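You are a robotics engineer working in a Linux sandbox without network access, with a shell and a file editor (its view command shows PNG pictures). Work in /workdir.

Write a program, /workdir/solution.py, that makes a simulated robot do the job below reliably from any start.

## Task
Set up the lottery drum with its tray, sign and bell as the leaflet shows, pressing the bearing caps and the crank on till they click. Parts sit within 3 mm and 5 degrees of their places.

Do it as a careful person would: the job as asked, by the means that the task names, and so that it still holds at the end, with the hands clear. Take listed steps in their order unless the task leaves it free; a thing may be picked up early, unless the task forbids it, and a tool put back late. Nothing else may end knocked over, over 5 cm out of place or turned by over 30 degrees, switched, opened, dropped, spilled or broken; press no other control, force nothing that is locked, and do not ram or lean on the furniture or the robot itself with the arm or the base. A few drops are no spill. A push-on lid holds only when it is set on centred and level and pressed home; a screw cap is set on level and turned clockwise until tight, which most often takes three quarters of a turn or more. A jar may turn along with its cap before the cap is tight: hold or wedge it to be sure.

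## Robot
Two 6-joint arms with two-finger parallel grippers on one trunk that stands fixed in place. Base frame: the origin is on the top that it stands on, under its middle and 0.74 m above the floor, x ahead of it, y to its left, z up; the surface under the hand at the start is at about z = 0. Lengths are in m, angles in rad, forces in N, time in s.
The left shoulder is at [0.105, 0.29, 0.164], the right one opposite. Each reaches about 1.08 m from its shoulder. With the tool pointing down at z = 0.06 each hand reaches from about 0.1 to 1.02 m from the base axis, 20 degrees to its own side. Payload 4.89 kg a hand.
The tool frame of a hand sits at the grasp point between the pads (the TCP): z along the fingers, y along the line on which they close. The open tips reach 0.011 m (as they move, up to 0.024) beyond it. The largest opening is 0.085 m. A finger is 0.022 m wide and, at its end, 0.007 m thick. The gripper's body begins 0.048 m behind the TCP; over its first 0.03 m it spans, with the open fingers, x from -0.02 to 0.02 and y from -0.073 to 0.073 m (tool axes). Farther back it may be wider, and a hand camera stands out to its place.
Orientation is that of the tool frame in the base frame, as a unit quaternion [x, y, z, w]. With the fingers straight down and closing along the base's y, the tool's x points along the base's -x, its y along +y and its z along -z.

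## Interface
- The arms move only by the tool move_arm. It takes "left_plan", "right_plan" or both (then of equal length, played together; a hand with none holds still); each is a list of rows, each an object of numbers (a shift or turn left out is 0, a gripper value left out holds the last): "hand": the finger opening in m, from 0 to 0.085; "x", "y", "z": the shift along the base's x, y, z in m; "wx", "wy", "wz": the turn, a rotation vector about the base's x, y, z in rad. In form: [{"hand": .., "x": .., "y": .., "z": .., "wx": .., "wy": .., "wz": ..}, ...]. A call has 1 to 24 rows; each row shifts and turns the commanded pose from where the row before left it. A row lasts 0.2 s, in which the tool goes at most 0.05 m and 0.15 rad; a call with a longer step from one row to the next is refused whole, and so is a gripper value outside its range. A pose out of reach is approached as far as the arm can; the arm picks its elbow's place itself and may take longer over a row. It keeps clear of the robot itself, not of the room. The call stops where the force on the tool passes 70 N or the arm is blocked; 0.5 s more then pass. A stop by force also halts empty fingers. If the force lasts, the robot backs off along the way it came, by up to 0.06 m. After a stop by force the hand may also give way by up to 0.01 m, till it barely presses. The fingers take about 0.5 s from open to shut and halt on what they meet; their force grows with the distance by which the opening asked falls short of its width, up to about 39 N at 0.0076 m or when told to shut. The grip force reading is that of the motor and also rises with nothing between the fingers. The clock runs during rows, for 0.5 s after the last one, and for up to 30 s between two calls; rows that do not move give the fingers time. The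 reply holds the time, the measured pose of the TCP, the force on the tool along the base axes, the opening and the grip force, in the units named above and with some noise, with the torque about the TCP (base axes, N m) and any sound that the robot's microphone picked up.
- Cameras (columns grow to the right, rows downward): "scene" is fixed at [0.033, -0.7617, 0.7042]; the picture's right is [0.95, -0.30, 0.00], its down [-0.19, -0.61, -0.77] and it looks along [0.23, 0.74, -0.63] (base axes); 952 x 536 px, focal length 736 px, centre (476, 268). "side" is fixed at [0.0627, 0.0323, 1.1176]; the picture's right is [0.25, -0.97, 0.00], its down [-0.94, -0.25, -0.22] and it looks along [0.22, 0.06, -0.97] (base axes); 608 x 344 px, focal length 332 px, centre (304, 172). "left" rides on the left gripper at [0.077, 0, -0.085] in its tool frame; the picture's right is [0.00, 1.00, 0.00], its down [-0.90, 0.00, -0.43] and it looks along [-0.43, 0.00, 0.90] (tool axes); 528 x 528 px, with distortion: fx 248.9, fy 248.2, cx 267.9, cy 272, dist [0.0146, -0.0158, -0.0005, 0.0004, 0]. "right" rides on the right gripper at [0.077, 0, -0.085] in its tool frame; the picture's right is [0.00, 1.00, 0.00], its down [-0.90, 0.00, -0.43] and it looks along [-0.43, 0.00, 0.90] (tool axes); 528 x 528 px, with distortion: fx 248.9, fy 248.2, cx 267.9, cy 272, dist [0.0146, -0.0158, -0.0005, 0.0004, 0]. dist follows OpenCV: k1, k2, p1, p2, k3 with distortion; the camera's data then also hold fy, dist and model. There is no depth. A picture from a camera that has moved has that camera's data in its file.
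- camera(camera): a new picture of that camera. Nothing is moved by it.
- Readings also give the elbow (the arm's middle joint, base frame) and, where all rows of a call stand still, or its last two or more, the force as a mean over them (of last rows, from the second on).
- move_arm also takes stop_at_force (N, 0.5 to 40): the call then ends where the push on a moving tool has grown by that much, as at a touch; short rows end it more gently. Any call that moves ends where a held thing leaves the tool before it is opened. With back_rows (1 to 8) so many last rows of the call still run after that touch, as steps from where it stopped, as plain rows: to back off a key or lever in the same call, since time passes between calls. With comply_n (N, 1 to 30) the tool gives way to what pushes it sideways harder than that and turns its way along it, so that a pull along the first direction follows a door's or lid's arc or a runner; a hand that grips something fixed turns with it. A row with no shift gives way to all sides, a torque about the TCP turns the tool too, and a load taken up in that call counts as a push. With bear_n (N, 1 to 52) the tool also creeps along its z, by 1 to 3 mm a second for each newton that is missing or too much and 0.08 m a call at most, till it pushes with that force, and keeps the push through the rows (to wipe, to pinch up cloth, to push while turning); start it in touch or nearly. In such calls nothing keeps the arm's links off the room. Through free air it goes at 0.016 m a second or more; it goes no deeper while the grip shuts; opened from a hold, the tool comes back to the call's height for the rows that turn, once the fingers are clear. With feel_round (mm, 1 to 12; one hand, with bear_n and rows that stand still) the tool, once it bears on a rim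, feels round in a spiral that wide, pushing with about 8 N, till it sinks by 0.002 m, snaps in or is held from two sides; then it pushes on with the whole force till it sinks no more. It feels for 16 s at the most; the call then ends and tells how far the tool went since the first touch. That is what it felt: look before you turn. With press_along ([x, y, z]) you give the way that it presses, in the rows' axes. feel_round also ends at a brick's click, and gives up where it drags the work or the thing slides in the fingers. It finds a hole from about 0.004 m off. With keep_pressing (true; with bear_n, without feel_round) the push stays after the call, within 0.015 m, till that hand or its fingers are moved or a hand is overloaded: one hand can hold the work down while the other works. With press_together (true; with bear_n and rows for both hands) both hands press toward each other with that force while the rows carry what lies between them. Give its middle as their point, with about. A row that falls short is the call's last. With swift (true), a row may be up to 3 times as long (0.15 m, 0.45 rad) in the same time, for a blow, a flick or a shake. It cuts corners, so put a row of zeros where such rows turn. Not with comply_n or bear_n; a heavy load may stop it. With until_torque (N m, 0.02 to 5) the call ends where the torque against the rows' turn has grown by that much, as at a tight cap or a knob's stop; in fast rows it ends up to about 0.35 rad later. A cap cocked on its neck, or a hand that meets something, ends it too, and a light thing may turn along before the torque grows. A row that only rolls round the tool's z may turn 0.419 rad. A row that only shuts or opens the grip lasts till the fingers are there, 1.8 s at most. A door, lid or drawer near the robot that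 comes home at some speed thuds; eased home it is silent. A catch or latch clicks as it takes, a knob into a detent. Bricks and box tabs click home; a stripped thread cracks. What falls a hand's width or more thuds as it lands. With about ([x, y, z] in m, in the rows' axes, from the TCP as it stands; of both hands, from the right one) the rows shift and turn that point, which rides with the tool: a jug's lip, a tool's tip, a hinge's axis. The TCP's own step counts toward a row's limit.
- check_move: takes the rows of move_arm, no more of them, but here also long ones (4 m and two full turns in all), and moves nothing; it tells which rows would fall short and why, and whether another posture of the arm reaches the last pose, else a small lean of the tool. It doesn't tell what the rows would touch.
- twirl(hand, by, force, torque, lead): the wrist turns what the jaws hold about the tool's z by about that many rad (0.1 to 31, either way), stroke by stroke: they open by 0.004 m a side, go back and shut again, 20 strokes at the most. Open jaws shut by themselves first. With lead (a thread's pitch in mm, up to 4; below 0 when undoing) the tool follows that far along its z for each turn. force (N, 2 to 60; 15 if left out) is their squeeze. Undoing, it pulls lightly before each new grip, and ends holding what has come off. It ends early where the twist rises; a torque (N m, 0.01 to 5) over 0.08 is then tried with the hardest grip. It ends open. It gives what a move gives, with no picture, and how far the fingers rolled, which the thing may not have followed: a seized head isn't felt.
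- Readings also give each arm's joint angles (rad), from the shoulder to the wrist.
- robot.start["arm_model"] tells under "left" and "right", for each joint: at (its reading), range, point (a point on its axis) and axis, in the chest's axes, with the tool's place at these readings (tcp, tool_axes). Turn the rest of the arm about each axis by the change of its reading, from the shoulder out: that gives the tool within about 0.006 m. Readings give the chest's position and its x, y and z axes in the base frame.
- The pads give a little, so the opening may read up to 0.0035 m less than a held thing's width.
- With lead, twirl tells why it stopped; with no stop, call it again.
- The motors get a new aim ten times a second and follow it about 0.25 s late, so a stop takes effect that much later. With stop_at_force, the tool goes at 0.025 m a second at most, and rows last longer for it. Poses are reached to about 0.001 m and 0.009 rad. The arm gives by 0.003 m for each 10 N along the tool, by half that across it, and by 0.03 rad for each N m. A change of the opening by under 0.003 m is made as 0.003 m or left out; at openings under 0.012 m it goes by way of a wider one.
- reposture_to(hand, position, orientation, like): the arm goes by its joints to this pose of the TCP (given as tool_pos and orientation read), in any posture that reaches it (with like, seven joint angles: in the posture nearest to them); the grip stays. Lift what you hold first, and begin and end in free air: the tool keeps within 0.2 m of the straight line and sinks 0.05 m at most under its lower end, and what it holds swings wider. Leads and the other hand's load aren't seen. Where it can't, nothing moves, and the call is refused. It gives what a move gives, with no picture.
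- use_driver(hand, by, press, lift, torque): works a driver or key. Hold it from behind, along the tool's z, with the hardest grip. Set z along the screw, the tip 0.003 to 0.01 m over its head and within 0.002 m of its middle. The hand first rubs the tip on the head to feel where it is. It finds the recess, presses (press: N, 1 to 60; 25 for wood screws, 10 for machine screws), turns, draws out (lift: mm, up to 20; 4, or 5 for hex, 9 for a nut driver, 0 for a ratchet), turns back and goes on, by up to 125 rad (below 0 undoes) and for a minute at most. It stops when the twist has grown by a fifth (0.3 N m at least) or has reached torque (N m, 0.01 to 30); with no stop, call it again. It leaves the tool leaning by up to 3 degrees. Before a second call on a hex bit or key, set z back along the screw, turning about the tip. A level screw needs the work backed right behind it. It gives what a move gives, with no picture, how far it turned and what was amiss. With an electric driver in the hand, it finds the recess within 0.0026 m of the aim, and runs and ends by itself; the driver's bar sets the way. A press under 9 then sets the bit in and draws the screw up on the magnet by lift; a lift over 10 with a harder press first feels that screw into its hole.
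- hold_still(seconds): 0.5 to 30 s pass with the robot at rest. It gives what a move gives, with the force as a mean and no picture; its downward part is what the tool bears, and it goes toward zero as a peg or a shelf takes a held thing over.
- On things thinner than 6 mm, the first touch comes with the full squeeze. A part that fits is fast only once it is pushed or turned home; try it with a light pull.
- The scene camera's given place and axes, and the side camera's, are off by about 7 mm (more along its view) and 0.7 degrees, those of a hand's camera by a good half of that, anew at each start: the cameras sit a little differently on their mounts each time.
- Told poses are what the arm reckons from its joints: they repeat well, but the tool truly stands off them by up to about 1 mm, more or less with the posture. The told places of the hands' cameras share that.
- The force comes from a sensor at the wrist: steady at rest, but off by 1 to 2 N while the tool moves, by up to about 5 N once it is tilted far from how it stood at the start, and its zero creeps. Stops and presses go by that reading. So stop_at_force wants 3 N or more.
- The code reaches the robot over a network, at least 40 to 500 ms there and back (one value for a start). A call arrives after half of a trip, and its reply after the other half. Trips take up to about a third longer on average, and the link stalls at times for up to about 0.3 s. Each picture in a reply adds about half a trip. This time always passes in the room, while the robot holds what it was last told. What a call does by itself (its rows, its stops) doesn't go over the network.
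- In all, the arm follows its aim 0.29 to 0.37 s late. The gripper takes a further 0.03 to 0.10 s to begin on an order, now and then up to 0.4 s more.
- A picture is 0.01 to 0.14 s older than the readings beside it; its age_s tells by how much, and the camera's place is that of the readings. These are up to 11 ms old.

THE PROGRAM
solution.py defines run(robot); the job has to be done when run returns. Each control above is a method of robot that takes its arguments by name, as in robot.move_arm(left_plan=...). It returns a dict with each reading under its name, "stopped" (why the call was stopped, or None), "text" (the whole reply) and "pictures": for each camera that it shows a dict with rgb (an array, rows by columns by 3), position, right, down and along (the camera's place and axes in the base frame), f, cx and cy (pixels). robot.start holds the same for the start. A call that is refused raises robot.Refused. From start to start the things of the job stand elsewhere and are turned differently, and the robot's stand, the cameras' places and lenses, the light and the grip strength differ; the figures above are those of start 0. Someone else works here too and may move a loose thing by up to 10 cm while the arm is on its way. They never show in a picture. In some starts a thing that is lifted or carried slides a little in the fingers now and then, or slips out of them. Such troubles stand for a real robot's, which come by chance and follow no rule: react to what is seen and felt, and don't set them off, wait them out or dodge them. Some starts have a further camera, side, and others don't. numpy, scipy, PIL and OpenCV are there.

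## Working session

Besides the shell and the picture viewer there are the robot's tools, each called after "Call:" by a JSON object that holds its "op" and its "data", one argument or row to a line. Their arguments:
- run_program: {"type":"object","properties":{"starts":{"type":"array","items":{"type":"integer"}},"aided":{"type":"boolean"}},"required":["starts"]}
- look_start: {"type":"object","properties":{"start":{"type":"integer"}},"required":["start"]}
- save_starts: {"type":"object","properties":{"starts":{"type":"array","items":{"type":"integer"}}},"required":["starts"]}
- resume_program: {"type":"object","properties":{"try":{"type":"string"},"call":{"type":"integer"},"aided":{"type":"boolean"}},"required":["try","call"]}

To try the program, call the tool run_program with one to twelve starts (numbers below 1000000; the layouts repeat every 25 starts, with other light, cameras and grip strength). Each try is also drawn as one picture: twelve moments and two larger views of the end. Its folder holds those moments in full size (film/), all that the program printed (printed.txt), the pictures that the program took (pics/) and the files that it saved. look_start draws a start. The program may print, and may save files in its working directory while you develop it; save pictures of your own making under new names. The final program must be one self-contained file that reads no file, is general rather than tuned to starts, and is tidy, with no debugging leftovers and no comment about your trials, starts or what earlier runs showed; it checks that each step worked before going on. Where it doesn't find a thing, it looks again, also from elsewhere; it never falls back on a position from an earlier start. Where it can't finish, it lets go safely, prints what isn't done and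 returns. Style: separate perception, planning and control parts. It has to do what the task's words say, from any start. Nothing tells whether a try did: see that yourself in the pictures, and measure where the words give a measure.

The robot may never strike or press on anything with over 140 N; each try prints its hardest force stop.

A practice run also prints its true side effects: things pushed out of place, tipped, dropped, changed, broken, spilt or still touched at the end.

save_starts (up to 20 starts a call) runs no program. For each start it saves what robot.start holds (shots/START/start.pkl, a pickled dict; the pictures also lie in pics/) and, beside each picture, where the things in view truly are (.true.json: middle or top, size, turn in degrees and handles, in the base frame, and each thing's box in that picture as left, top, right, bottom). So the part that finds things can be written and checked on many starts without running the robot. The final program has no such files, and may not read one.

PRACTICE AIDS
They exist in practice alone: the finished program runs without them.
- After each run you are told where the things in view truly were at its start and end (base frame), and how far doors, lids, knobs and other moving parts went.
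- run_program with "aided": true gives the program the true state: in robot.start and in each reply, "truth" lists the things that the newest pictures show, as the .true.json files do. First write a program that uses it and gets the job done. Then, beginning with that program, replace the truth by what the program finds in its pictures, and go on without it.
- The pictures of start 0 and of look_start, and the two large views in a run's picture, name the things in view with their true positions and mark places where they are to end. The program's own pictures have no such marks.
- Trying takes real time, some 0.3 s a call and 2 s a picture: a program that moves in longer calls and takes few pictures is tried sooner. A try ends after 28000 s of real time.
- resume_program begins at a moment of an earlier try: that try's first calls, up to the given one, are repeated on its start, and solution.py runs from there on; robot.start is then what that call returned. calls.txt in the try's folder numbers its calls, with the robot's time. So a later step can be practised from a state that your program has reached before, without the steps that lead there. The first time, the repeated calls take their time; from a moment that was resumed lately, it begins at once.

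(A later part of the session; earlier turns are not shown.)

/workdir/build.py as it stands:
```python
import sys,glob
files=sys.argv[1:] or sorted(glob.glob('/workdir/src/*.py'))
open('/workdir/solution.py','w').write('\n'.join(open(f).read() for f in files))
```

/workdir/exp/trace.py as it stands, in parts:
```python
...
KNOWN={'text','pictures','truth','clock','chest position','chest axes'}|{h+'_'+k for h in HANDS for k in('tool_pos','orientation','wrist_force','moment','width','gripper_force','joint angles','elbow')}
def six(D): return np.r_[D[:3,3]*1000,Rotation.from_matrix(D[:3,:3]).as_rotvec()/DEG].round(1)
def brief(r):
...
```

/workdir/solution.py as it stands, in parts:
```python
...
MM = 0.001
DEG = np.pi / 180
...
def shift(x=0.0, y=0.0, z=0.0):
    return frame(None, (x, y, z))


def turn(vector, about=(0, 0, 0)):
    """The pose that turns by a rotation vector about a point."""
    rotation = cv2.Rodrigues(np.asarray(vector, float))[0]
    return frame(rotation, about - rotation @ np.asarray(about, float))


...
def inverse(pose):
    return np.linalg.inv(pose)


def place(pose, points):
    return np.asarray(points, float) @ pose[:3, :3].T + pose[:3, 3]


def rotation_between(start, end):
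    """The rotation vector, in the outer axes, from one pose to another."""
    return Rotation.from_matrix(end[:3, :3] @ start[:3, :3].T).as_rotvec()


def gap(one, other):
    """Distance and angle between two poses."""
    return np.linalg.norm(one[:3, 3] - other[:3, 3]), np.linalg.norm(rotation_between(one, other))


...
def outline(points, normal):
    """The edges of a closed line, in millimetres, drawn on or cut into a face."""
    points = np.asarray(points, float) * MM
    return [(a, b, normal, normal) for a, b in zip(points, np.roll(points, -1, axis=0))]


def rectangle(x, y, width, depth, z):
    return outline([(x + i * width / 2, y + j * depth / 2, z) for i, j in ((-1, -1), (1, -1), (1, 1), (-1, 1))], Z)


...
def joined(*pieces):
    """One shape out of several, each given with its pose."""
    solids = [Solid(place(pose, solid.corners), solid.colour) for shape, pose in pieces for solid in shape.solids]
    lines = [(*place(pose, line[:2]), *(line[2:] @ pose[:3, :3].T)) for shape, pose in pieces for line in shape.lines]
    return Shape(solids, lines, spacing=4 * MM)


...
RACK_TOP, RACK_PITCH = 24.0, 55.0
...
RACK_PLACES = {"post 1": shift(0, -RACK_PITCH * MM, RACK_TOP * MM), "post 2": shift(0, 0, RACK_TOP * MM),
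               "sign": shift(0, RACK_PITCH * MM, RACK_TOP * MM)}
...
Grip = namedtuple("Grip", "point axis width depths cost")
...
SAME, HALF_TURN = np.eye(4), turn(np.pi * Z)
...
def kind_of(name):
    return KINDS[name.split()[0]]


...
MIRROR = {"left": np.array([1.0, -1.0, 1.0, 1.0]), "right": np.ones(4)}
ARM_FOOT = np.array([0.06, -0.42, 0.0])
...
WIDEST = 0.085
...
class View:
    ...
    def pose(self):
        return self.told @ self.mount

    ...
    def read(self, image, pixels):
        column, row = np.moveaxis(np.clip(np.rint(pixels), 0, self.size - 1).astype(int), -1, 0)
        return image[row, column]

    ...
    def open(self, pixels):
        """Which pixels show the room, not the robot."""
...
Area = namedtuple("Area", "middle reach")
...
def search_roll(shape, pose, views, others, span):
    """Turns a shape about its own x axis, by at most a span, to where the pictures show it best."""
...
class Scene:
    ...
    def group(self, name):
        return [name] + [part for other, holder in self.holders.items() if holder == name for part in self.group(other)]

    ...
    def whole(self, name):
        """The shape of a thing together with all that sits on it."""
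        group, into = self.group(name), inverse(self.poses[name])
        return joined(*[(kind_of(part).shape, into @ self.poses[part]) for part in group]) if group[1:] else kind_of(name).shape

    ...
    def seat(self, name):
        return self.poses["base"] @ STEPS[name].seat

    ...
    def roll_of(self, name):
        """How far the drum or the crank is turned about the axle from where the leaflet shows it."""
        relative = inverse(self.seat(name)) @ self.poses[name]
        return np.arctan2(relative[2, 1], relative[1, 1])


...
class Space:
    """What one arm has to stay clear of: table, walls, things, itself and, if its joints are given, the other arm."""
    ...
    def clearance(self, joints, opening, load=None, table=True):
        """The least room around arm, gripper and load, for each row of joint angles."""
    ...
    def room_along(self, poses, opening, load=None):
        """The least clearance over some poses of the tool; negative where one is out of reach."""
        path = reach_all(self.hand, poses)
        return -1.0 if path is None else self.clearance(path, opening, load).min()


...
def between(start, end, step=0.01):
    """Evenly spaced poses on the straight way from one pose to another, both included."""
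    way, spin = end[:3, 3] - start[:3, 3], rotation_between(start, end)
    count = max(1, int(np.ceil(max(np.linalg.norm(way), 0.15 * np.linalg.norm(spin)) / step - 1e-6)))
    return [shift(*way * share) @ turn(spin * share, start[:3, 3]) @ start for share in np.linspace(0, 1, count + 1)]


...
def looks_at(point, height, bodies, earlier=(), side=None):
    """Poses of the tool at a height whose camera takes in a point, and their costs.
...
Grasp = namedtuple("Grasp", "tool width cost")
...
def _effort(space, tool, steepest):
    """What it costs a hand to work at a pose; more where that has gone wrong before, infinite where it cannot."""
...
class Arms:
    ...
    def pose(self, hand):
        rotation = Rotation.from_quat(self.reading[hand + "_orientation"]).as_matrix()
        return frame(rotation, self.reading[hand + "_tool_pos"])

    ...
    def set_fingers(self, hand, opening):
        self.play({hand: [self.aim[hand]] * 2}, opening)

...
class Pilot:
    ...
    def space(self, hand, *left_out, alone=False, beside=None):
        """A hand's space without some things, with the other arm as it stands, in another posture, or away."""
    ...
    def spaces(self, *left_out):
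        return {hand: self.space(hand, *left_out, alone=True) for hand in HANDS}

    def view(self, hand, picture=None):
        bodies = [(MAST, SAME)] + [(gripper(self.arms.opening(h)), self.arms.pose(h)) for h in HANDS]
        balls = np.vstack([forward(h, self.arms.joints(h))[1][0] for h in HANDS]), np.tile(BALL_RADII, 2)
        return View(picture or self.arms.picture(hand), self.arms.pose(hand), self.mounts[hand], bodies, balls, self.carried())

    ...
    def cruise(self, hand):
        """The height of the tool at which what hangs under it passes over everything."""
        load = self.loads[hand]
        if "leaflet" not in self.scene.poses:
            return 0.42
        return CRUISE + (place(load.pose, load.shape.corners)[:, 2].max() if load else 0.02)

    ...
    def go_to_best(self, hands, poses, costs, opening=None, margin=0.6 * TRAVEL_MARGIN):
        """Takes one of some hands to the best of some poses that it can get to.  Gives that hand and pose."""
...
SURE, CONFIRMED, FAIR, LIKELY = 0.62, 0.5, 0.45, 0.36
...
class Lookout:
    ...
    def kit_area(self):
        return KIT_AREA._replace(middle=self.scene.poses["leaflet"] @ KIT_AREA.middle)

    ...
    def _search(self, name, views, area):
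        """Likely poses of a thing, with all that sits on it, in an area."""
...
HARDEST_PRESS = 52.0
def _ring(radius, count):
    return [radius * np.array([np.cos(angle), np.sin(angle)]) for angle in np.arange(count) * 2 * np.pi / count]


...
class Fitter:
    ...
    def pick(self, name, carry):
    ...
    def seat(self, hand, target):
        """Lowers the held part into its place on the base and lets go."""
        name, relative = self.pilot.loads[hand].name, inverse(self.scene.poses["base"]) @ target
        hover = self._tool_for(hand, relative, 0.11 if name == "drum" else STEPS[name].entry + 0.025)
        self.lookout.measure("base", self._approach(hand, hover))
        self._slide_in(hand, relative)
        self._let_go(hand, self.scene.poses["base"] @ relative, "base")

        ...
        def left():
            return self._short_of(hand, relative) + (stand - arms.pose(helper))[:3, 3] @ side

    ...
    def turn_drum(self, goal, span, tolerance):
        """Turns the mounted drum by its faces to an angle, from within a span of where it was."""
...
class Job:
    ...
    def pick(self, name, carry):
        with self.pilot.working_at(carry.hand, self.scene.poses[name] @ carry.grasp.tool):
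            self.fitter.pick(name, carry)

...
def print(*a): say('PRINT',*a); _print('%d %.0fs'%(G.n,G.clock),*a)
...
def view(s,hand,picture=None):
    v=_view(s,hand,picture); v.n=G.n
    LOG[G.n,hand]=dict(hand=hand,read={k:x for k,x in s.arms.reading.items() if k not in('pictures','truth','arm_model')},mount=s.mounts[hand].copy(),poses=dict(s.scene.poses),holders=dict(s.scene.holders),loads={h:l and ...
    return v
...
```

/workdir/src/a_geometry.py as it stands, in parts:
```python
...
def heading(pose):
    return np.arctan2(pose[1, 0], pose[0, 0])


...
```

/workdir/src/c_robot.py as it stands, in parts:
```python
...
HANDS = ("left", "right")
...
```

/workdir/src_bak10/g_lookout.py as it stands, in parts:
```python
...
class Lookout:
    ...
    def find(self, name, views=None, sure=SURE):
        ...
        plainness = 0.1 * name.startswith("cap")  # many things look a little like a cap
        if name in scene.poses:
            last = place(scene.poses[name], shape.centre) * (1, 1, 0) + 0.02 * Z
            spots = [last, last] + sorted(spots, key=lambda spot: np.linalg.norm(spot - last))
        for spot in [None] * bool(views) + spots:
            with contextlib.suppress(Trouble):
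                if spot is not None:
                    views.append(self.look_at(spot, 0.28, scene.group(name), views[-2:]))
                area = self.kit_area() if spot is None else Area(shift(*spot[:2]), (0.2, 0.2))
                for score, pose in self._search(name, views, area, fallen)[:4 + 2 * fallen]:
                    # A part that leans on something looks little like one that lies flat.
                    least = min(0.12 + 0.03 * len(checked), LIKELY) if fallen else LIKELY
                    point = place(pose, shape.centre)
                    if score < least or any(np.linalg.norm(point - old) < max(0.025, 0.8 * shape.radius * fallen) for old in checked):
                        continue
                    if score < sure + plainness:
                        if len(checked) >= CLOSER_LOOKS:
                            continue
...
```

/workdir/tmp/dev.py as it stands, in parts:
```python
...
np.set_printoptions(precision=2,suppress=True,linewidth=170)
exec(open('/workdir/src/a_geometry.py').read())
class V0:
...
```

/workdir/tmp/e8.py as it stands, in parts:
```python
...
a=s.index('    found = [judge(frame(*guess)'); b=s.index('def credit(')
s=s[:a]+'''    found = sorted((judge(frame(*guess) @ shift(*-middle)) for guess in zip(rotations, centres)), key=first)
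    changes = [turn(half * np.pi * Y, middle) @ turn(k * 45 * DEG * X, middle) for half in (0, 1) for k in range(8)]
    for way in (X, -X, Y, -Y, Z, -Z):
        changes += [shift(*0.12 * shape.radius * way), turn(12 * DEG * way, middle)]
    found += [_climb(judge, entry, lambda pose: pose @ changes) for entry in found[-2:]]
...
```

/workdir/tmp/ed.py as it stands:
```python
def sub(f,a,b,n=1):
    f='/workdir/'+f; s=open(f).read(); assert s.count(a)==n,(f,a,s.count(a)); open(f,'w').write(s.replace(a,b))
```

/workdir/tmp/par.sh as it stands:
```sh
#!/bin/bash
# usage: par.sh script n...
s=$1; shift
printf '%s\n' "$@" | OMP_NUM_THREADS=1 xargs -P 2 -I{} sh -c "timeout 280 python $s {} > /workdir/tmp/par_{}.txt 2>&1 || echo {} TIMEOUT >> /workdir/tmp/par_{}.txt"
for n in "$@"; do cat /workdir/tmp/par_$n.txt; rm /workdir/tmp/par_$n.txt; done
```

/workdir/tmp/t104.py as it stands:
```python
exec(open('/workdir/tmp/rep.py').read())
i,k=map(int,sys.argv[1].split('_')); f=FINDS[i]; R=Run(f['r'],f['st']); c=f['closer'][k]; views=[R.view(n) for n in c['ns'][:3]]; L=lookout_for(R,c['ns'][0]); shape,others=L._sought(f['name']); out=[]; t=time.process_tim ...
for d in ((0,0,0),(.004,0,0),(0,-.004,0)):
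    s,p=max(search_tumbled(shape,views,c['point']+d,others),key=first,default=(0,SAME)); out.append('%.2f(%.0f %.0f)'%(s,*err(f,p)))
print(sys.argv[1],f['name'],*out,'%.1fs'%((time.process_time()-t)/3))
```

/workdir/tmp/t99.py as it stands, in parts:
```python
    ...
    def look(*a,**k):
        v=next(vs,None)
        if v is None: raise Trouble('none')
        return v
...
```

```bash
cd /workdir && cp -r src src_bak11 && awk 'length>120 {print substr(FILENAME,5,1)":"FNR":"$0}' src/*.py
```

```text
a:163:        points = np.vstack([self.corners, self.edge_points, self.skin] + [solid.corners.mean(axis=0) for solid in solids])
a:231:    return np.min([np.ones(len(points))] + [shape.distance(place(inverse(pose), points)) for shape, pose in bodies], axis=0)
b:37:    [edge for s in (-1, 1) for edge in outline([(-22, 3 * s, 5), (22, 3 * s, 5), (22, 3 * s, 79), (-22, 3 * s, 79)], s * Y)])
b:40:    rectangle(0, -RACK_PITCH, 42, 14, RACK_TOP) + rectangle(0, 0, 42, 14, RACK_TOP) + rectangle(0, RACK_PITCH, 52, 8, RACK_TOP),
b:102:                 [Grip((0, 0, 94), Y, 12, (20,), 0), Grip((0, 0, 100), X, 30, (8, 4, 1), 0.5), Grip((0, 0, 96), X, 30, (-2, -5), 1.25)],
b:110:                 [Grip((0, 0, 13), axis, width, depths, cost + extra) for axis, width, cost in ((Y, 50, 0), (X, 70, 0.4))
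b:145:CLOSED_ENDS = {TRAY: Patch(_points((-32, 32), (-22, 22), (0.5, 0.5)), -Z), CAP: Patch(_points((-16, 16), (-7, 7), (22, 22)), Z)}
c:47:    balls = [chain[a] + share * (chain[b] - chain[a]) for a, b, count, *_ in LINKS for share in np.linspace(0, 1, count)]
c:89:    palm = [(i * x, j * y, z) for x, y, z in ((15, 26, -48), (21, 42, -72), (26, 42, -100)) for i in (-1, 1) for j in (-1, 1)]
c:104:ARM_FEET = Shape([turned([(0, 76), (230, 76)], None, centre=ARM_FOOT * MIRROR[hand][:3] / MM, sides=12) for hand in HANDS],
d:32:    return np.dstack([(levels[..., 0] - levels[..., 1]) / total, (levels[..., 1] - levels[..., 2]) / total, np.log(total / 3)])
d:66:        bent += np.stack([2 * p1 * x * y + p2 * (square + 2 * x * x), p1 * (square + 2 * y * y) + 2 * p2 * x * y], axis=-1)
d:109:            self._blocked = cv2.dilate(np.isin(labels, labels[blocked > 0]).astype(np.uint8), np.ones((7, 7), np.uint8)) > 0
d:123:    """The shape's edge points that face the camera: their indices, pixels, outward directions, and which are outline."""
d:210:        sets = [edges for view in views for edges in [Edges(view, shape, pose, others, reach, held)] if len(edges.local) > 3]
d:297:        found = np.max([view.read(view.colour(name), pixels) for name in set(shape.skin_colours) & set(COLOURS)], axis=0)
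d:317:        margin = np.clip(0.12 * shape.radius * view.focal[0] / np.linalg.norm(place(pose, shape.centre) - view.eye), 2.5, 9)
d:320:                                   (shape.edge_points[picked[rim]], margin * across[rim], shape.edge_colours[picked[rim]])):
d:361:        changes = [shift(*max(4 * MM, shape.radius / 11) * way) for way in (X, -X, Y, -Y)] + [turn(np.pi * Z, pose[:3, 3])]
d:416:    """For each of some colours, how much each pixel speaks for or against it; those of known look-alikes say nothing."""
d:445:    filled = sum(view.read(np.max(list(evidence.values()), axis=0), view.project(cloud)) for view, evidence in zip(views, maps))
d:447:    rotations, centres = Rotation.random(400, random_state=0).as_matrix(), 0.3 * centres + 0.7 * np.median(centres, axis=0)
d:452:            if len(kept) < count and not np.any((rotations[kept] * rotations[k]).sum(axis=(1, 2)) > 1 + 2 * np.cos(15 * DEG)):
d:456:        rotations, centres = Rotation.from_rotvec(jolts[0]).as_matrix() @ rotations[parents], centres[parents] + jolts[1] * shape.radius
d:473:    It is less where little of the shape or none of its print is in sight, and where it floats or lies within other things.
d:592:        return joined(*[(kind_of(part).shape, into @ self.poses[part]) for part in group]) if group[1:] else kind_of(name).shape
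d:616:        poses = [self.seat(other) for other in alike] + [self.poses["rack"] @ RACK_PLACES[other] for other in alike if other in RACK_PLACES]
d:617:        return [pose for pose in poses if all(gap(pose, self.poses[other])[0] > 0.01 for other in set(alike) & set(self.poses) - {name})]
e:66:        np.minimum.at(room, rows, np.linalg.norm(points[rows] - centres[rows, picks, None], axis=2).min(axis=1) - sizes[picks])
e:110:    """The free way up from a posture, if need be back from under something first: joint angles, heights and clearances."""
e:191:        room = Space(hand, other_joints=option, other_opening=other_opening).clearance(work, opening, load, table=False).min()
e:241:    """The area, in square millimetres, over which each pad of a hand at a pose lies on a shape; a sliver counts for none."""
e:259:                    grasps.append(Grasp(tool, grip.width * MM, grip.cost + 0.25 * min(rank, 2) + 1.5 * max(1 - bite / 60, 0)))
e:325:        cost = grasp.cost + _effort(spaces[hand], pick, steepest) + 0.6 * abs(pick[1, 3] - ARM_FOOT[1] * MIRROR[hand][1])
e:383:        grasp_room(space, shape, pose, grasp, release_opening(grasp), True) > WORK_MARGIN and leads_on(hand, pose, pose @ grasp.tool)
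e:403:        return next(filter(None, (plan_carry(spaces, kind.shape, taking, pose, group, goes_on, STEEPEST) for group in groups)), None)
e:407:    stops = [list(group) for here in stops for _, group in itertools.groupby(sorted(here, key=uprightness), uprightness)]
e:420:    """The best few level ways along which a part, given by points on it, can slide into the open; each with its cost."""
e:453:                                 if spaces[hand].room_along(between(tool, shift(*way) @ tool, 0.02), 0) > 2 * MM], key=first)
e:460:    options = [(tip @ turn(roll * X) @ turn(2 * DEG * outward * Y) @ DOWN @ shift(z=-fingertip(0)) @ flip, 4 * abs(roll))
e:474:        if space.room_along([pose], 0) > 0 and space.room_along(between(aside, shift(z=0.12) @ aside, 0.03), 0) > 6 * MM:
f:120:            if np.linalg.norm(place(target, point) - place(pose, point)) < 0.3 * MM and gap(target, pose)[1] < 0.3 * DEG:
f:127:        self.play({hand: [shift(*way * (row + 1) / rows) @ self.aim[hand] for row in range(rows)] for hand, way in ways.items()})
f:188:        return Space(hand, self.scene.walls, self.obstacles(*left_out), *arm, pans, self.shunned[hand], self.mishaps[hand])
f:196:        return View(picture or self.arms.picture(hand), self.arms.pose(hand), self.mounts[hand], bodies, balls, self.carried())
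f:226:                sinking = np.append(np.diff(poses[:, 2, 3]) < 0, True) & ~aside & (poses[:, 2, 3] < self.cruise(hand) + 5 * MM)
f:257:        """Takes an arm to where it leaves the other one room, also for going to some postures.  Tells whether it did."""
f:296:                   rank_poses(spaces[hand], poses, costs, self.arms.joints(hand), widths[hand], self.loads[hand], margin)]
g:2:# Likeness from which a thing counts as found without a closer look, after one, for want of a better, and as worth a look.
g:7:SPOTS = ((-0.26, -0.22), (-0.26, 0.28), (-0.48, 0.14), (-0.12, 0.33), (-0.42, 0.42), (-0.48, -0.18), (-0.3, 0.03), (-0.1, -0.3))
g:27:        hand, _ = self.pilot.go_to_best(hands, *looks_at(point, height, bodies, [view.eye for view in earlier], side), WIDEST)
g:51:            poses = [shift(x, y + aside, 0.42) @ turn(-tilt * DEG * Y) @ DOWN for x in (0.36, 0.33) for aside in (0, -0.05, -0.1)]
g:65:        poses = [shift(*base[:2, 3] + (x, y), 0.27) @ DOWN for x in (-0.04, 0, 0.04, 0.08, 0.12) for y in (-0.04, 0, 0.04)]
g:106:        """Looks at a likely pose from several sides.  Gives the likeness of the best pose there, that pose and the views."""
g:157:                    found = self._search(name, views, self.kit_area() if spot is None else Area(shift(*spot[:2]), (0.2, 0.2)))
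g:208:            views.append(self.look_at(place(pose, shape.centre), max(top + 0.08, NEAR_LOOK), self.scene.group(name), views))
g:243:                if score > CONFIRMED + 0.1 and np.linalg.norm(place(found, shape.centre) - place(pose, shape.centre)) > 4 * MM:
g:250:        """Looks how far the mounted drum is turned from where the leaflet shows it.  An unseen hatch is taken to be below."""
g:254:        score, pose = search_roll(scene.whole("drum"), scene.seat("drum") @ turn(scene.roll_of("drum") * X), views, others, span)
h:10:PECKS = [offset for radius, count in ((1.0, 6), (1.9, 11), (2.9, 12)) for offset in _ring(0, 1) + _ring(radius * MM, count)]
h:11:CRANK_PECKS = np.array([(0, 0), (0, 2.5), (2.5, 0), (0, -2.5), (-2.5, 0), (0, 5), (2.5, 2.5), (-2.5, 2.5), (0, 7.5)]) * MM
h:67:            arms.set_fingers(hand, (grasp.width - 8 * MM) * (grasp.width > 0.014))  # empty fingers reach farther as they shut
h:194:            if arms.clicks > clicks or push > np.interp(left(), (4 * MM, 11 * MM), (HARDEST_PRESS, 10)) or left() < -7 * MM:
i:119:            self.fitter.turn_drum(rotation_between(SAME, inverse(scene.seat("crank")) @ carry.target)[0], 20 * DEG, 3.5 * DEG)
```

```bash
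cd /workdir && cat > tmp/reflow.py <<'EOF'
import glob,ast
F={f.split('/')[-1][0]:f for f in glob.glob('src/*.py')}
# break before the given text; the continuation is aligned to the enclosing bracket
BREAK={'a163':'+ [solid.corners','a231':'+ [shape.distance','b37':'for edge in outline','b40':'+ rectangle(0, RACK_PITCH','b102':'Grip((0, 0, 96)',
'b110':'for axis, width','b145':'CAP: Patch','c47':'for a, b, count','c89':'for i in','c104':'for hand in','d32':'np.log(total','d66':'p1 * (square',
'd109':'np.ones((7','d210':'if len(edges','d297':'for name in','d320':'shape.edge_colours[picked','d445':'for view, evidence',
'd617':'if all(gap','e383':'and leads_on','e403':'for group in groups','e407':'for _, group','e460':'4 * abs','f127':'for hand, way',
'f188':'self.shunned','f196':'bodies, balls','f296':'self.loads[hand]','g7':'(-0.42, 0.42)','g51':'for x in','g65':'for x in','g208':'self.scene.group',
'h10':'for offset in _ring(0','h11':'(0, 5)','d32':'np.log(total','e66':'np.linalg.norm(points'}
NEW={
'd123':'    """The shape\'s edge points that face the camera: indices, pixels, outward directions, and which are outline."""',
'd317':'        distance = np.linalg.norm(place(pose, shape.centre) - view.eye)\n        margin = np.clip(0.12 * shape.radius * view.focal[0] / distance, 2.5, 9)',
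'd361':'        changes = [shift(*max(4 * MM, shape.radius / 11) * way) for way in (X, -X, Y, -Y)]\n        changes.append(turn(np.pi * Z, pose[:3, 3]))',
'd416':'    """For each of some colours, how much each pixel speaks for or against it; known look-alikes say nothing."""',
'd447':'    centres = 0.3 * centres + 0.7 * np.median(centres, axis=0)\n    rotations = Rotation.random(400, random_state=0).as_matrix()',
'd452':'            traces = (rotations[kept] * rotations[k]).sum(axis=(1, 2))\n            if len(kept) < count and not np.any(traces > 1 + 2 * np.cos(15 * DEG)):',
'd456':'        rotations = Rotation.from_rotvec(jolts[0]).as_matrix() @ rotations[parents]\n        centres = centres[parents] + jolts[1] * shape.radius',
'd473':'    It is less where little of the shape or none of its print is in sight, and where it floats or lies within others.',
'd592':'        parts = [(kind_of(part).shape, into @ self.poses[part]) for part in group]\n        return joined(*parts) if group[1:] else kind_of(name).shape',
'd616':'        poses = [self.seat(other) for other in alike]\n        poses += [self.poses["rack"] @ RACK_PLACES[other] for other in alike if other in RACK_PLACES]',
'e110':'    """The free way up from a posture, if need be first back from under something: joints, heights and clearances."""',
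'e191':'        space = Space(hand, other_joints=option, other_opening=other_opening)\n        room = space.clearance(work, opening, load, table=False).min()',
'e241':'    """The area, in square millimetres, over which each pad of a hand lies on a shape; a sliver counts for none."""',
'e259':'                    cost = grip.cost + 0.25 * min(rank, 2) + 1.5 * max(1 - bite / 60, 0)\n                    grasps.append(Grasp(tool, grip.width * MM, cost))',
'e325':'        aside = abs(pick[1, 3] - ARM_FOOT[1] * MIRROR[hand][1])\n        cost = grasp.cost + _effort(spaces[hand], pick, steepest) + 0.6 * aside',
'e420':'    """The best few level ways along which a part, given by points on it, can slide into the open; with their costs."""',
'e453':'                                 if spaces[hand].room_along(between(tool, shift(*way) @ tool, 0.02), 0) > 2 * MM],\n                       key=first)',
'e474':'        way_up = between(aside, shift(z=0.12) @ aside, 0.03)\n        if space.room_along([pose], 0) > 0 and space.room_along(way_up, 0) > 6 * MM:',
'f120':'            miss = np.linalg.norm(place(target, point) - place(pose, point))\n            if miss < 0.3 * MM and gap(target, pose)[1] < 0.3 * DEG:',
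'f226':'                heights = poses[:, 2, 3]\n                sinking = np.append(np.diff(heights) < 0, True) & ~aside & (heights < self.cruise(hand) + 5 * MM)',
'f257':'        """Takes an arm to where it leaves the other room, also for going to some postures.  Tells whether it did."""',
'g2':'# Likeness from which a thing counts as found without a closer look, after one, for want of a better,\n# and as worth a look.',
'g27':'        poses, costs = looks_at(point, height, bodies, [view.eye for view in earlier], side)\n        hand, _ = self.pilot.go_to_best(hands, poses, costs, WIDEST)',
'g106':'        """Looks at a likely pose from several sides.  Gives the best pose\'s likeness, that pose and the views."""',
'g157':'                    area = self.kit_area() if spot is None else Area(shift(*spot[:2]), (0.2, 0.2))\n                    found = self._search(name, views, area)',
'g243':'                distance = np.linalg.norm(place(found, shape.centre) - place(pose, shape.centre))\n                if score > CONFIRMED + 0.1 and distance > 4 * MM:',
'g250':'        """Looks how far the mounted drum is turned from where the leaflet shows it.  An unseen hatch is below."""',
'g254':'        pose = scene.seat("drum") @ turn(scene.roll_of("drum") * X)\n        score, pose = search_roll(scene.whole("drum"), pose, views, others, span)',
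'h67':'            # Empty fingers reach farther as they shut, so they first go only a little past the part\'s width.\n            arms.set_fingers(hand, (grasp.width - 8 * MM) * (grasp.width > 0.014))',
'h194':'            allowed = np.interp(left(), (4 * MM, 11 * MM), (HARDEST_PRESS, 10))\n            if arms.clicks > clicks or push > allowed or left() < -7 * MM:',
'i119':'            roll = rotation_between(SAME, inverse(scene.seat("crank")) @ carry.target)[0]\n            self.fitter.turn_drum(roll, 20 * DEG, 3.5 * DEG)',
}
for k,f in F.items():
    L=open(f).read().split('\n'); out=[]
    for i,l in enumerate(L,1):
        key=k+str(i)
        if key in NEW: assert len(l)>120,key; out.append(NEW[key])
        elif key in BREAK:
            p=l.index(BREAK[key]); st=[]
            for j,c in enumerate(l[:p]):
                if c in '([{': st.append(j)
                elif c in ')]}' and st: st.pop()
            ind=st[-1]+1 if st else len(l)-len(l.lstrip())
            out+= [l[:p].rstrip(),' '*ind+l[p:]]
        else: out.append(l)
    open(f,'w').write('\n'.join(out))
EOF
python tmp/reflow.py && awk 'length>120 {print substr(FILENAME,5,1)":"FNR":"$0}' src/*.py; python build.py && python -c "
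import solution" && diff <(cat src_bak11/*.py) <(cat src/*.py) | grep '^>' | grep -E '^> {25,}' | cut -c1-130 | head -40
```

```text
>                            + [solid.corners.mean(axis=0) for solid in solids])
>                           p1 * (square + 2 * y * y) + 2 * p2 * x * y], axis=-1)
>                                        np.ones((7, 7), np.uint8)) > 0
>                         for name in set(shape.skin_colours) & set(COLOURS)], axis=0)
>                                    (shape.edge_points[picked[rim]], margin * across[rim],
>                                     shape.edge_colours[picked[rim]])):
>                                   for group in groups)), None)
>                                  if spaces[hand].room_along(between(tool, shift(*way) @ tool, 0.02), 0) > 2 * MM],
>                               self.loads[hand], margin)]
>                                       self.scene.group(name), views))
>                         (0, 5), (2.5, 2.5), (-2.5, 2.5), (0, 7.5)]) * MM
```

```bash
cd /workdir && sed -n 30,240p src/a_geometry.py | grep -nE '^(def|class|[A-Z_]+ ?[,=])|"""|#' | cut -c1-140; cat src/c_robot.py; python - <<'EOF'
import ast,re,collections
s=open('/workdir/solution.py').read(); t=ast.parse(s)
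names=collections.Counter(re.findall(r'[A-Za-z_][A-Za-z_0-9]*',s))
for n in ast.walk(t):
    if isinstance(n,(ast.FunctionDef,ast.ClassDef)) and names[n.name]<2: print('unused',n.name)
    if isinstance(n,ast.Name) and isinstance(n.ctx,ast.Store) and names[n.id]<2: print('unused var',n.id)
for f in ast.walk(t):
    if isinstance(f,ast.FunctionDef):
        st={n.id for n in ast.walk(f) if isinstance(n,ast.Name) and isinstance(n.ctx,ast.Store)}|{a.arg for a in f.args.args}; ld={n.id for n in ast.walk(f) if isinstance(n,ast.Name) and isinstance(n.ctx,ast.Load)}
        if st-ld-{'_','self'}: print(f.name,st-ld)
EOF
```

```text
2:def unit(v):
7:def frame(rotation=None, origin=(0, 0, 0)):
15:def shift(x=0.0, y=0.0, z=0.0):
19:def turn(vector, about=(0, 0, 0)):
20:    """The pose that turns by a rotation vector about a point."""
25:def twist(six):
26:    """The pose of a shift (first three numbers) and a turn (last three)."""
30:def inverse(pose):
34:def place(pose, points):
38:def rotation_between(start, end):
39:    """The rotation vector, in the outer axes, from one pose to another."""
43:def gap(one, other):
44:    """Distance and angle between two poses."""
48:def heading(pose):
52:def slant(pose):
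53:    """How far a pose's z axis is from pointing straight down."""
57:def wrap(angle):
61:class Solid:
62:    """A convex body of one colour: its corners, face planes and edges."""
81:        """Signed distance to the nearest face plane; never more than the true distance."""
85:        """Which of the sight lines from the points to the eye pass through the body."""
95:def box(xs, ys, zs, colour=None):
96:    """A box from its ranges in millimetres."""
100:def plate(outline, thickness, colour):
101:    """A flat piece in the x-z plane from its outline in millimetres."""
105:def turned(profile, colour, axis=2, centre=(0, 0, 0), sides=24):
106:    """A body of revolution from (place along the axis, radius) pairs in millimetres."""
112:def outline(points, normal):
113:    """The edges of a closed line, in millimetres, drawn on or cut into a face."""
118:def rectangle(x, y, width, depth, z):
122:class Shape:
123:    """A rigid thing made of solids, with sample points on its edges and its surface."""
180:        """Which points lie within reach of the bounding box."""
184:        """Which points the shape hides from an eye; a solid that holds the eye hides nothing."""
194:def joined(*pieces):
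195:    """One shape out of several, each given with its pose."""
201:def room_among(points, bodies):
202:    """How far each point is from the nearest of some things, given as shapes and poses; at most a metre."""

# =============================================================================
# The robot: its joints, its links as balls and its gripper as solids
# =============================================================================

HANDS = ("left", "right")
OTHER = {"left": "right", "right": "left"}
MIRROR = {"left": np.array([1.0, -1.0, 1.0, 1.0]), "right": np.ones(4)}
ARM_FOOT = np.array([0.06, -0.42, 0.0])
SHOULDER_HEIGHT, UPPER_ARM, FOREARM, WRIST_LINK, TOOL_LENGTH = 0.164, 0.425, 0.3922, 0.1, 0.242
UPPER_ARM_SIDE, FOREARM_SIDE, WRIST_SIDE = 0.138, 0.007, 0.134
JOINT_LOW = np.array([-2.85, -1.55, 0.25, -1.05, 0.35, -2.92])
JOINT_HIGH = np.array([2.85, 1.85, 2.78, 4.65, 2.79, 2.92])
WIDEST = 0.085
DOWN = np.diag([-1.0, 1.0, -1.0, 1.0])
CAMERA = shift(0.077, 0, -0.085) @ turn(-25.5 * DEG * Y) @ turn(90 * DEG * Z)

# Balls along the arm: from which joint to which, how many, their radius, and how far the robot keeps off them.
LINKS = ((0, 0, 1, 0.08, 0.012), (0, 1, 4, 0.066, 0.022), (1, 2, 3, 0.066, 0.022), (2, 3, 9, 0.056, 0.024),
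         (3, 4, 3, 0.066, 0.042), (4, 5, 10, 0.047, 0.016), (5, 6, 4, 0.05, 0.008), (6, 7, 3, 0.05, 0.008),
         (7, 8, 3, 0.046, 0.008))
LINK_OF_BALL = np.concatenate([[index] * link[2] for index, link in enumerate(LINKS)])
BALL_RADII, BALL_MARGINS = np.array([link[3:] for link in LINKS])[LINK_OF_BALL].T


def mirrored(hand, poses):
    return poses * MIRROR[hand] * MIRROR[hand][:, None]


def forward(hand, joints):
    """The tool's poses and the centres of the arm's balls for rows of joint angles."""
    pan, lift, bend, pitch, yaw, roll = np.atleast_2d(joints).T[:, :, None]
    ahead, aside = np.cos(pan) * X + np.sin(pan) * Y, np.cos(pan) * Y - np.sin(pan) * X

    def leaning(angle):
        return np.sin(angle) * ahead + np.cos(angle) * Z

    link = leaning(lift + bend + np.pi / 2 - pitch)
    along = np.cos(yaw) * aside + np.sin(yaw) * np.cross(aside, link)
    across = -np.cos(roll) * link - np.sin(roll) * np.cross(along, link)
    chain = np.cumsum(np.broadcast_arrays(
        ARM_FOOT, SHOULDER_HEIGHT * Z, UPPER_ARM_SIDE * aside, UPPER_ARM * leaning(lift),
        (FOREARM_SIDE - UPPER_ARM_SIDE) * aside, FOREARM * leaning(lift + bend),
        (WRIST_SIDE - FOREARM_SIDE) * aside, WRIST_LINK * link, 0.075 * along), axis=0)
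    poses = np.tile(np.eye(4), (len(pan), 1, 1))
    poses[:, :3] = np.stack([across, np.cross(along, across), along, chain[7] + TOOL_LENGTH * along], axis=2)
    balls = [chain[a] + share * (chain[b] - chain[a])
             for a, b, count, *_ in LINKS for share in np.linspace(0, 1, count)]
    return mirrored(hand, poses), np.stack(balls, axis=1) * MIRROR[hand][:3]


def joints_for(hand, pose):
    """The elbow-up joint angles for a pose of the tool, or None where it is out of reach."""
    pose = mirrored(hand, pose)
    along = pose[:3, 2]
    wrist = pose[:3, 3] - TOOL_LENGTH * along - ARM_FOOT - SHOULDER_HEIGHT * Z
    reach = np.hypot(*wrist[:2])
    if reach < WRIST_SIDE + 0.02:
        return None
    pan = np.arctan2(wrist[1], wrist[0]) - np.arcsin(WRIST_SIDE / reach)
    ahead, aside = np.array([np.cos(pan), np.sin(pan), 0]), np.array([-np.sin(pan), np.cos(pan), 0])
    link = unit(np.cross(along, aside))
    out, up = (wrist - WRIST_LINK * link) @ np.c_[ahead, Z]
    cosine = (out ** 2 + up ** 2 - UPPER_ARM ** 2 - FOREARM ** 2) / (2 * UPPER_ARM * FOREARM)
    if abs(cosine) > 1:
        return None
    bend = np.arccos(cosine)
    lift = np.arctan2(out, up) - np.arctan2(FOREARM * np.sin(bend), UPPER_ARM + FOREARM * cosine)
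    pitch = 1.8 + wrap(lift + bend + np.pi / 2 - np.arctan2(link @ ahead, link[2]) - 1.8)
    roll = np.arctan2(-np.cross(along, link) @ pose[:3, 0], -link @ pose[:3, 0])
    joints = np.array([pan, lift, bend, pitch, np.arccos(np.clip(along @ aside, -1, 1)), roll])
    return joints if np.all((joints > JOINT_LOW) & (joints < JOINT_HIGH)) else None


def fingertip(opening):
    """How far the fingertips reach beyond the TCP."""
    return 57.15 * MM * np.sqrt(1 - (opening / 2 / (57.15 * MM) - 0.1045) ** 2) - 32.6 * MM


@functools.lru_cache(maxsize=None)
def _gripper(opening):
    half, tip = opening / 2, fingertip(opening * MM) / MM
    widest = 61 + 12 * opening / 85
    pieces = (([(half, tip), (half + 7, tip), (half + 13, tip - 9), (half + 13, tip - 42), (half, tip - 42)], 11.2),
              ([(half + 2, tip - 38), (half + 14, tip - 38), (half + 31, tip - 44), (half + 31, tip - 58),
                (half + 2, tip - 58)], 16),
              ([(half + 2, tip - 48), (half + 31, tip - 48), (widest, -62), (widest, -92), (12, -92), (8, -75)], 20))
    solids = [Solid(np.array([(x, side * y, z) for y, z in points for x in (-depth, depth)]) * MM)
              for points, depth in pieces for side in (-1, 1)]
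    palm = [(i * x, j * y, z) for x, y, z in ((15, 26, -48), (21, 42, -72), (26, 42, -100))
            for i in (-1, 1) for j in (-1, 1)]
    solids += [Solid(np.array(palm) * MM), turned([(-170, 40), (-98, 40)], None, sides=12),
               box((-53, -28), (-18, 18), (-121, -83)), box((35, 99), (-18, 18), (-122, -86))]
    return Shape(solids, spacing=8 * MM)


def gripper(opening):
    return _gripper(int(round(opening / MM)))


MAST = Shape(
    [turned([(0, 52), (52, 52)], None, sides=12), turned([(52, 25), (90, 25)], None, sides=12),
     box((-118, 77), (-42, 42), (86, 107)),
     Solid(place(shift(0.01, 0, 0.1) @ turn(-16 * DEG * Y), turned([(0, 23), (1000, 23)], None, sides=12).corners))],
    spacing=20 * MM)
ARM_FEET = Shape([turned([(0, 76), (230, 76)], None, centre=ARM_FOOT * MIRROR[hand][:3] / MM, sides=12)
                  for hand in HANDS],
                 spacing=20 * MM)
anyhow {'hand', 'target', 'tool'}
goes_on {'hand', 'tool'}
```

```bash
cd /workdir && grep -n "heading(" src/*.py; python - <<'EOF'
exec(open('/workdir/tmp/ed.py').read())
import re
s=open('/workdir/src/c_robot.py').read().replace("for hand in HANDS],\n                 spacing=20 * MM)","for hand in HANDS], spacing=20 * MM)"); open('/workdir/src/c_robot.py','w').write(s)
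EOF
sed -n 75,82p src/a_geometry.py; head -12 tmp/rdev.py
```

```text
src/a_geometry.py:77:def heading(pose):


def heading(pose):
    return np.arctan2(pose[1, 0], pose[0, 0])


def slant(pose):
    """How far a pose's z axis is from pointing straight down."""
exec(open('/workdir/tmp/pdev.py').read())
for f in 'e_planning f_control g_lookout h_fitter i_job'.split(): exec(compile(open(f'/workdir/src/{f}.py').read(),f,'exec'))
import os
def rundir(r,s=None): return glob.glob('/workdir/runs/%03d_start%s'%(r,'*' if s is None else s))[0]
class Run:
    def __init__(s,r,st=None):
        s.d=rundir(r,st); s.L=pickle.load(open(s.d+'/views.pkl','rb')); s.files={}
        for h in HANDS:
            fs=sorted(glob.glob(s.d+'/pics/*_%s.json'%h),key=lambda f:int(os.path.basename(f).split('_')[0])); ks=[k for k in s.L if k[1]==h]
            if len(fs)!=len(ks): fs=fs[-len(ks):]
            s.files.update(zip(ks,fs))
    def key(s,n): return next(k for k in s.L if k[0]==n)
```

```bash
cd /workdir && python - <<'EOF'
H='def heading(pose):\n    return np.arctan2(pose[1, 0], pose[0, 0])\n\n\n'
p='/workdir/src/a_geometry.py'; s=open(p).read(); assert H in s; open(p,'w').write(s.replace(H,''))
p='/workdir/exp/trace.py'; s=open(p).read(); open(p,'w').write(s.replace('def six(D)','def heading(pose): return np.arctan2(pose[1,0],pose[0,0])\ndef six(D)',1))
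p='/workdir/tmp/pdev.py'; s=open(p).read(); open(p,'w').write('def heading(pose): return np.arctan2(pose[1,0],pose[0,0])\n'+s)
EOF
python build.py && wc solution.py && tmp/par.sh tmp/t52.py 3 9 | cut -c1-100 && timeout 280 python tmp/t104.py $(cat tmp/tumb.txt | tr ' ' '\n' | head -3) | cut -c1-200; tmp/par.sh tmp/t99.py 0 1 | tail -12 | cut -c1-200
```

```text
  2712  17344 142145 solution.py
== 3
3 OK sim 604 cpu 32 post 1:r/12/0-0°/0.7 post 2:r/12/0-0°/0.4 tray:r/70/0-0°/2.0 drum:r/54/0-0°/0.2 
== 9
9 OK sim 598 cpu 41 post 1:l/12/0-0°/0.5 post 2:l/12/0-0°/0.2 tray:r/50/0-0°/1.3 drum:r/54/0-0°/0.2 
112_0 sign 0.81(1 0) 0.56(7 -6) 0.81(1 0) 20.8s
0 sign W[T0.65 0.32 0.25 0.19] 0.75(T 0 -0) 17s
1 sign W[T0.77 0.24 0.23 0.00] 0.75(T 0 -0) 0.76(T 1 0) 31s
```

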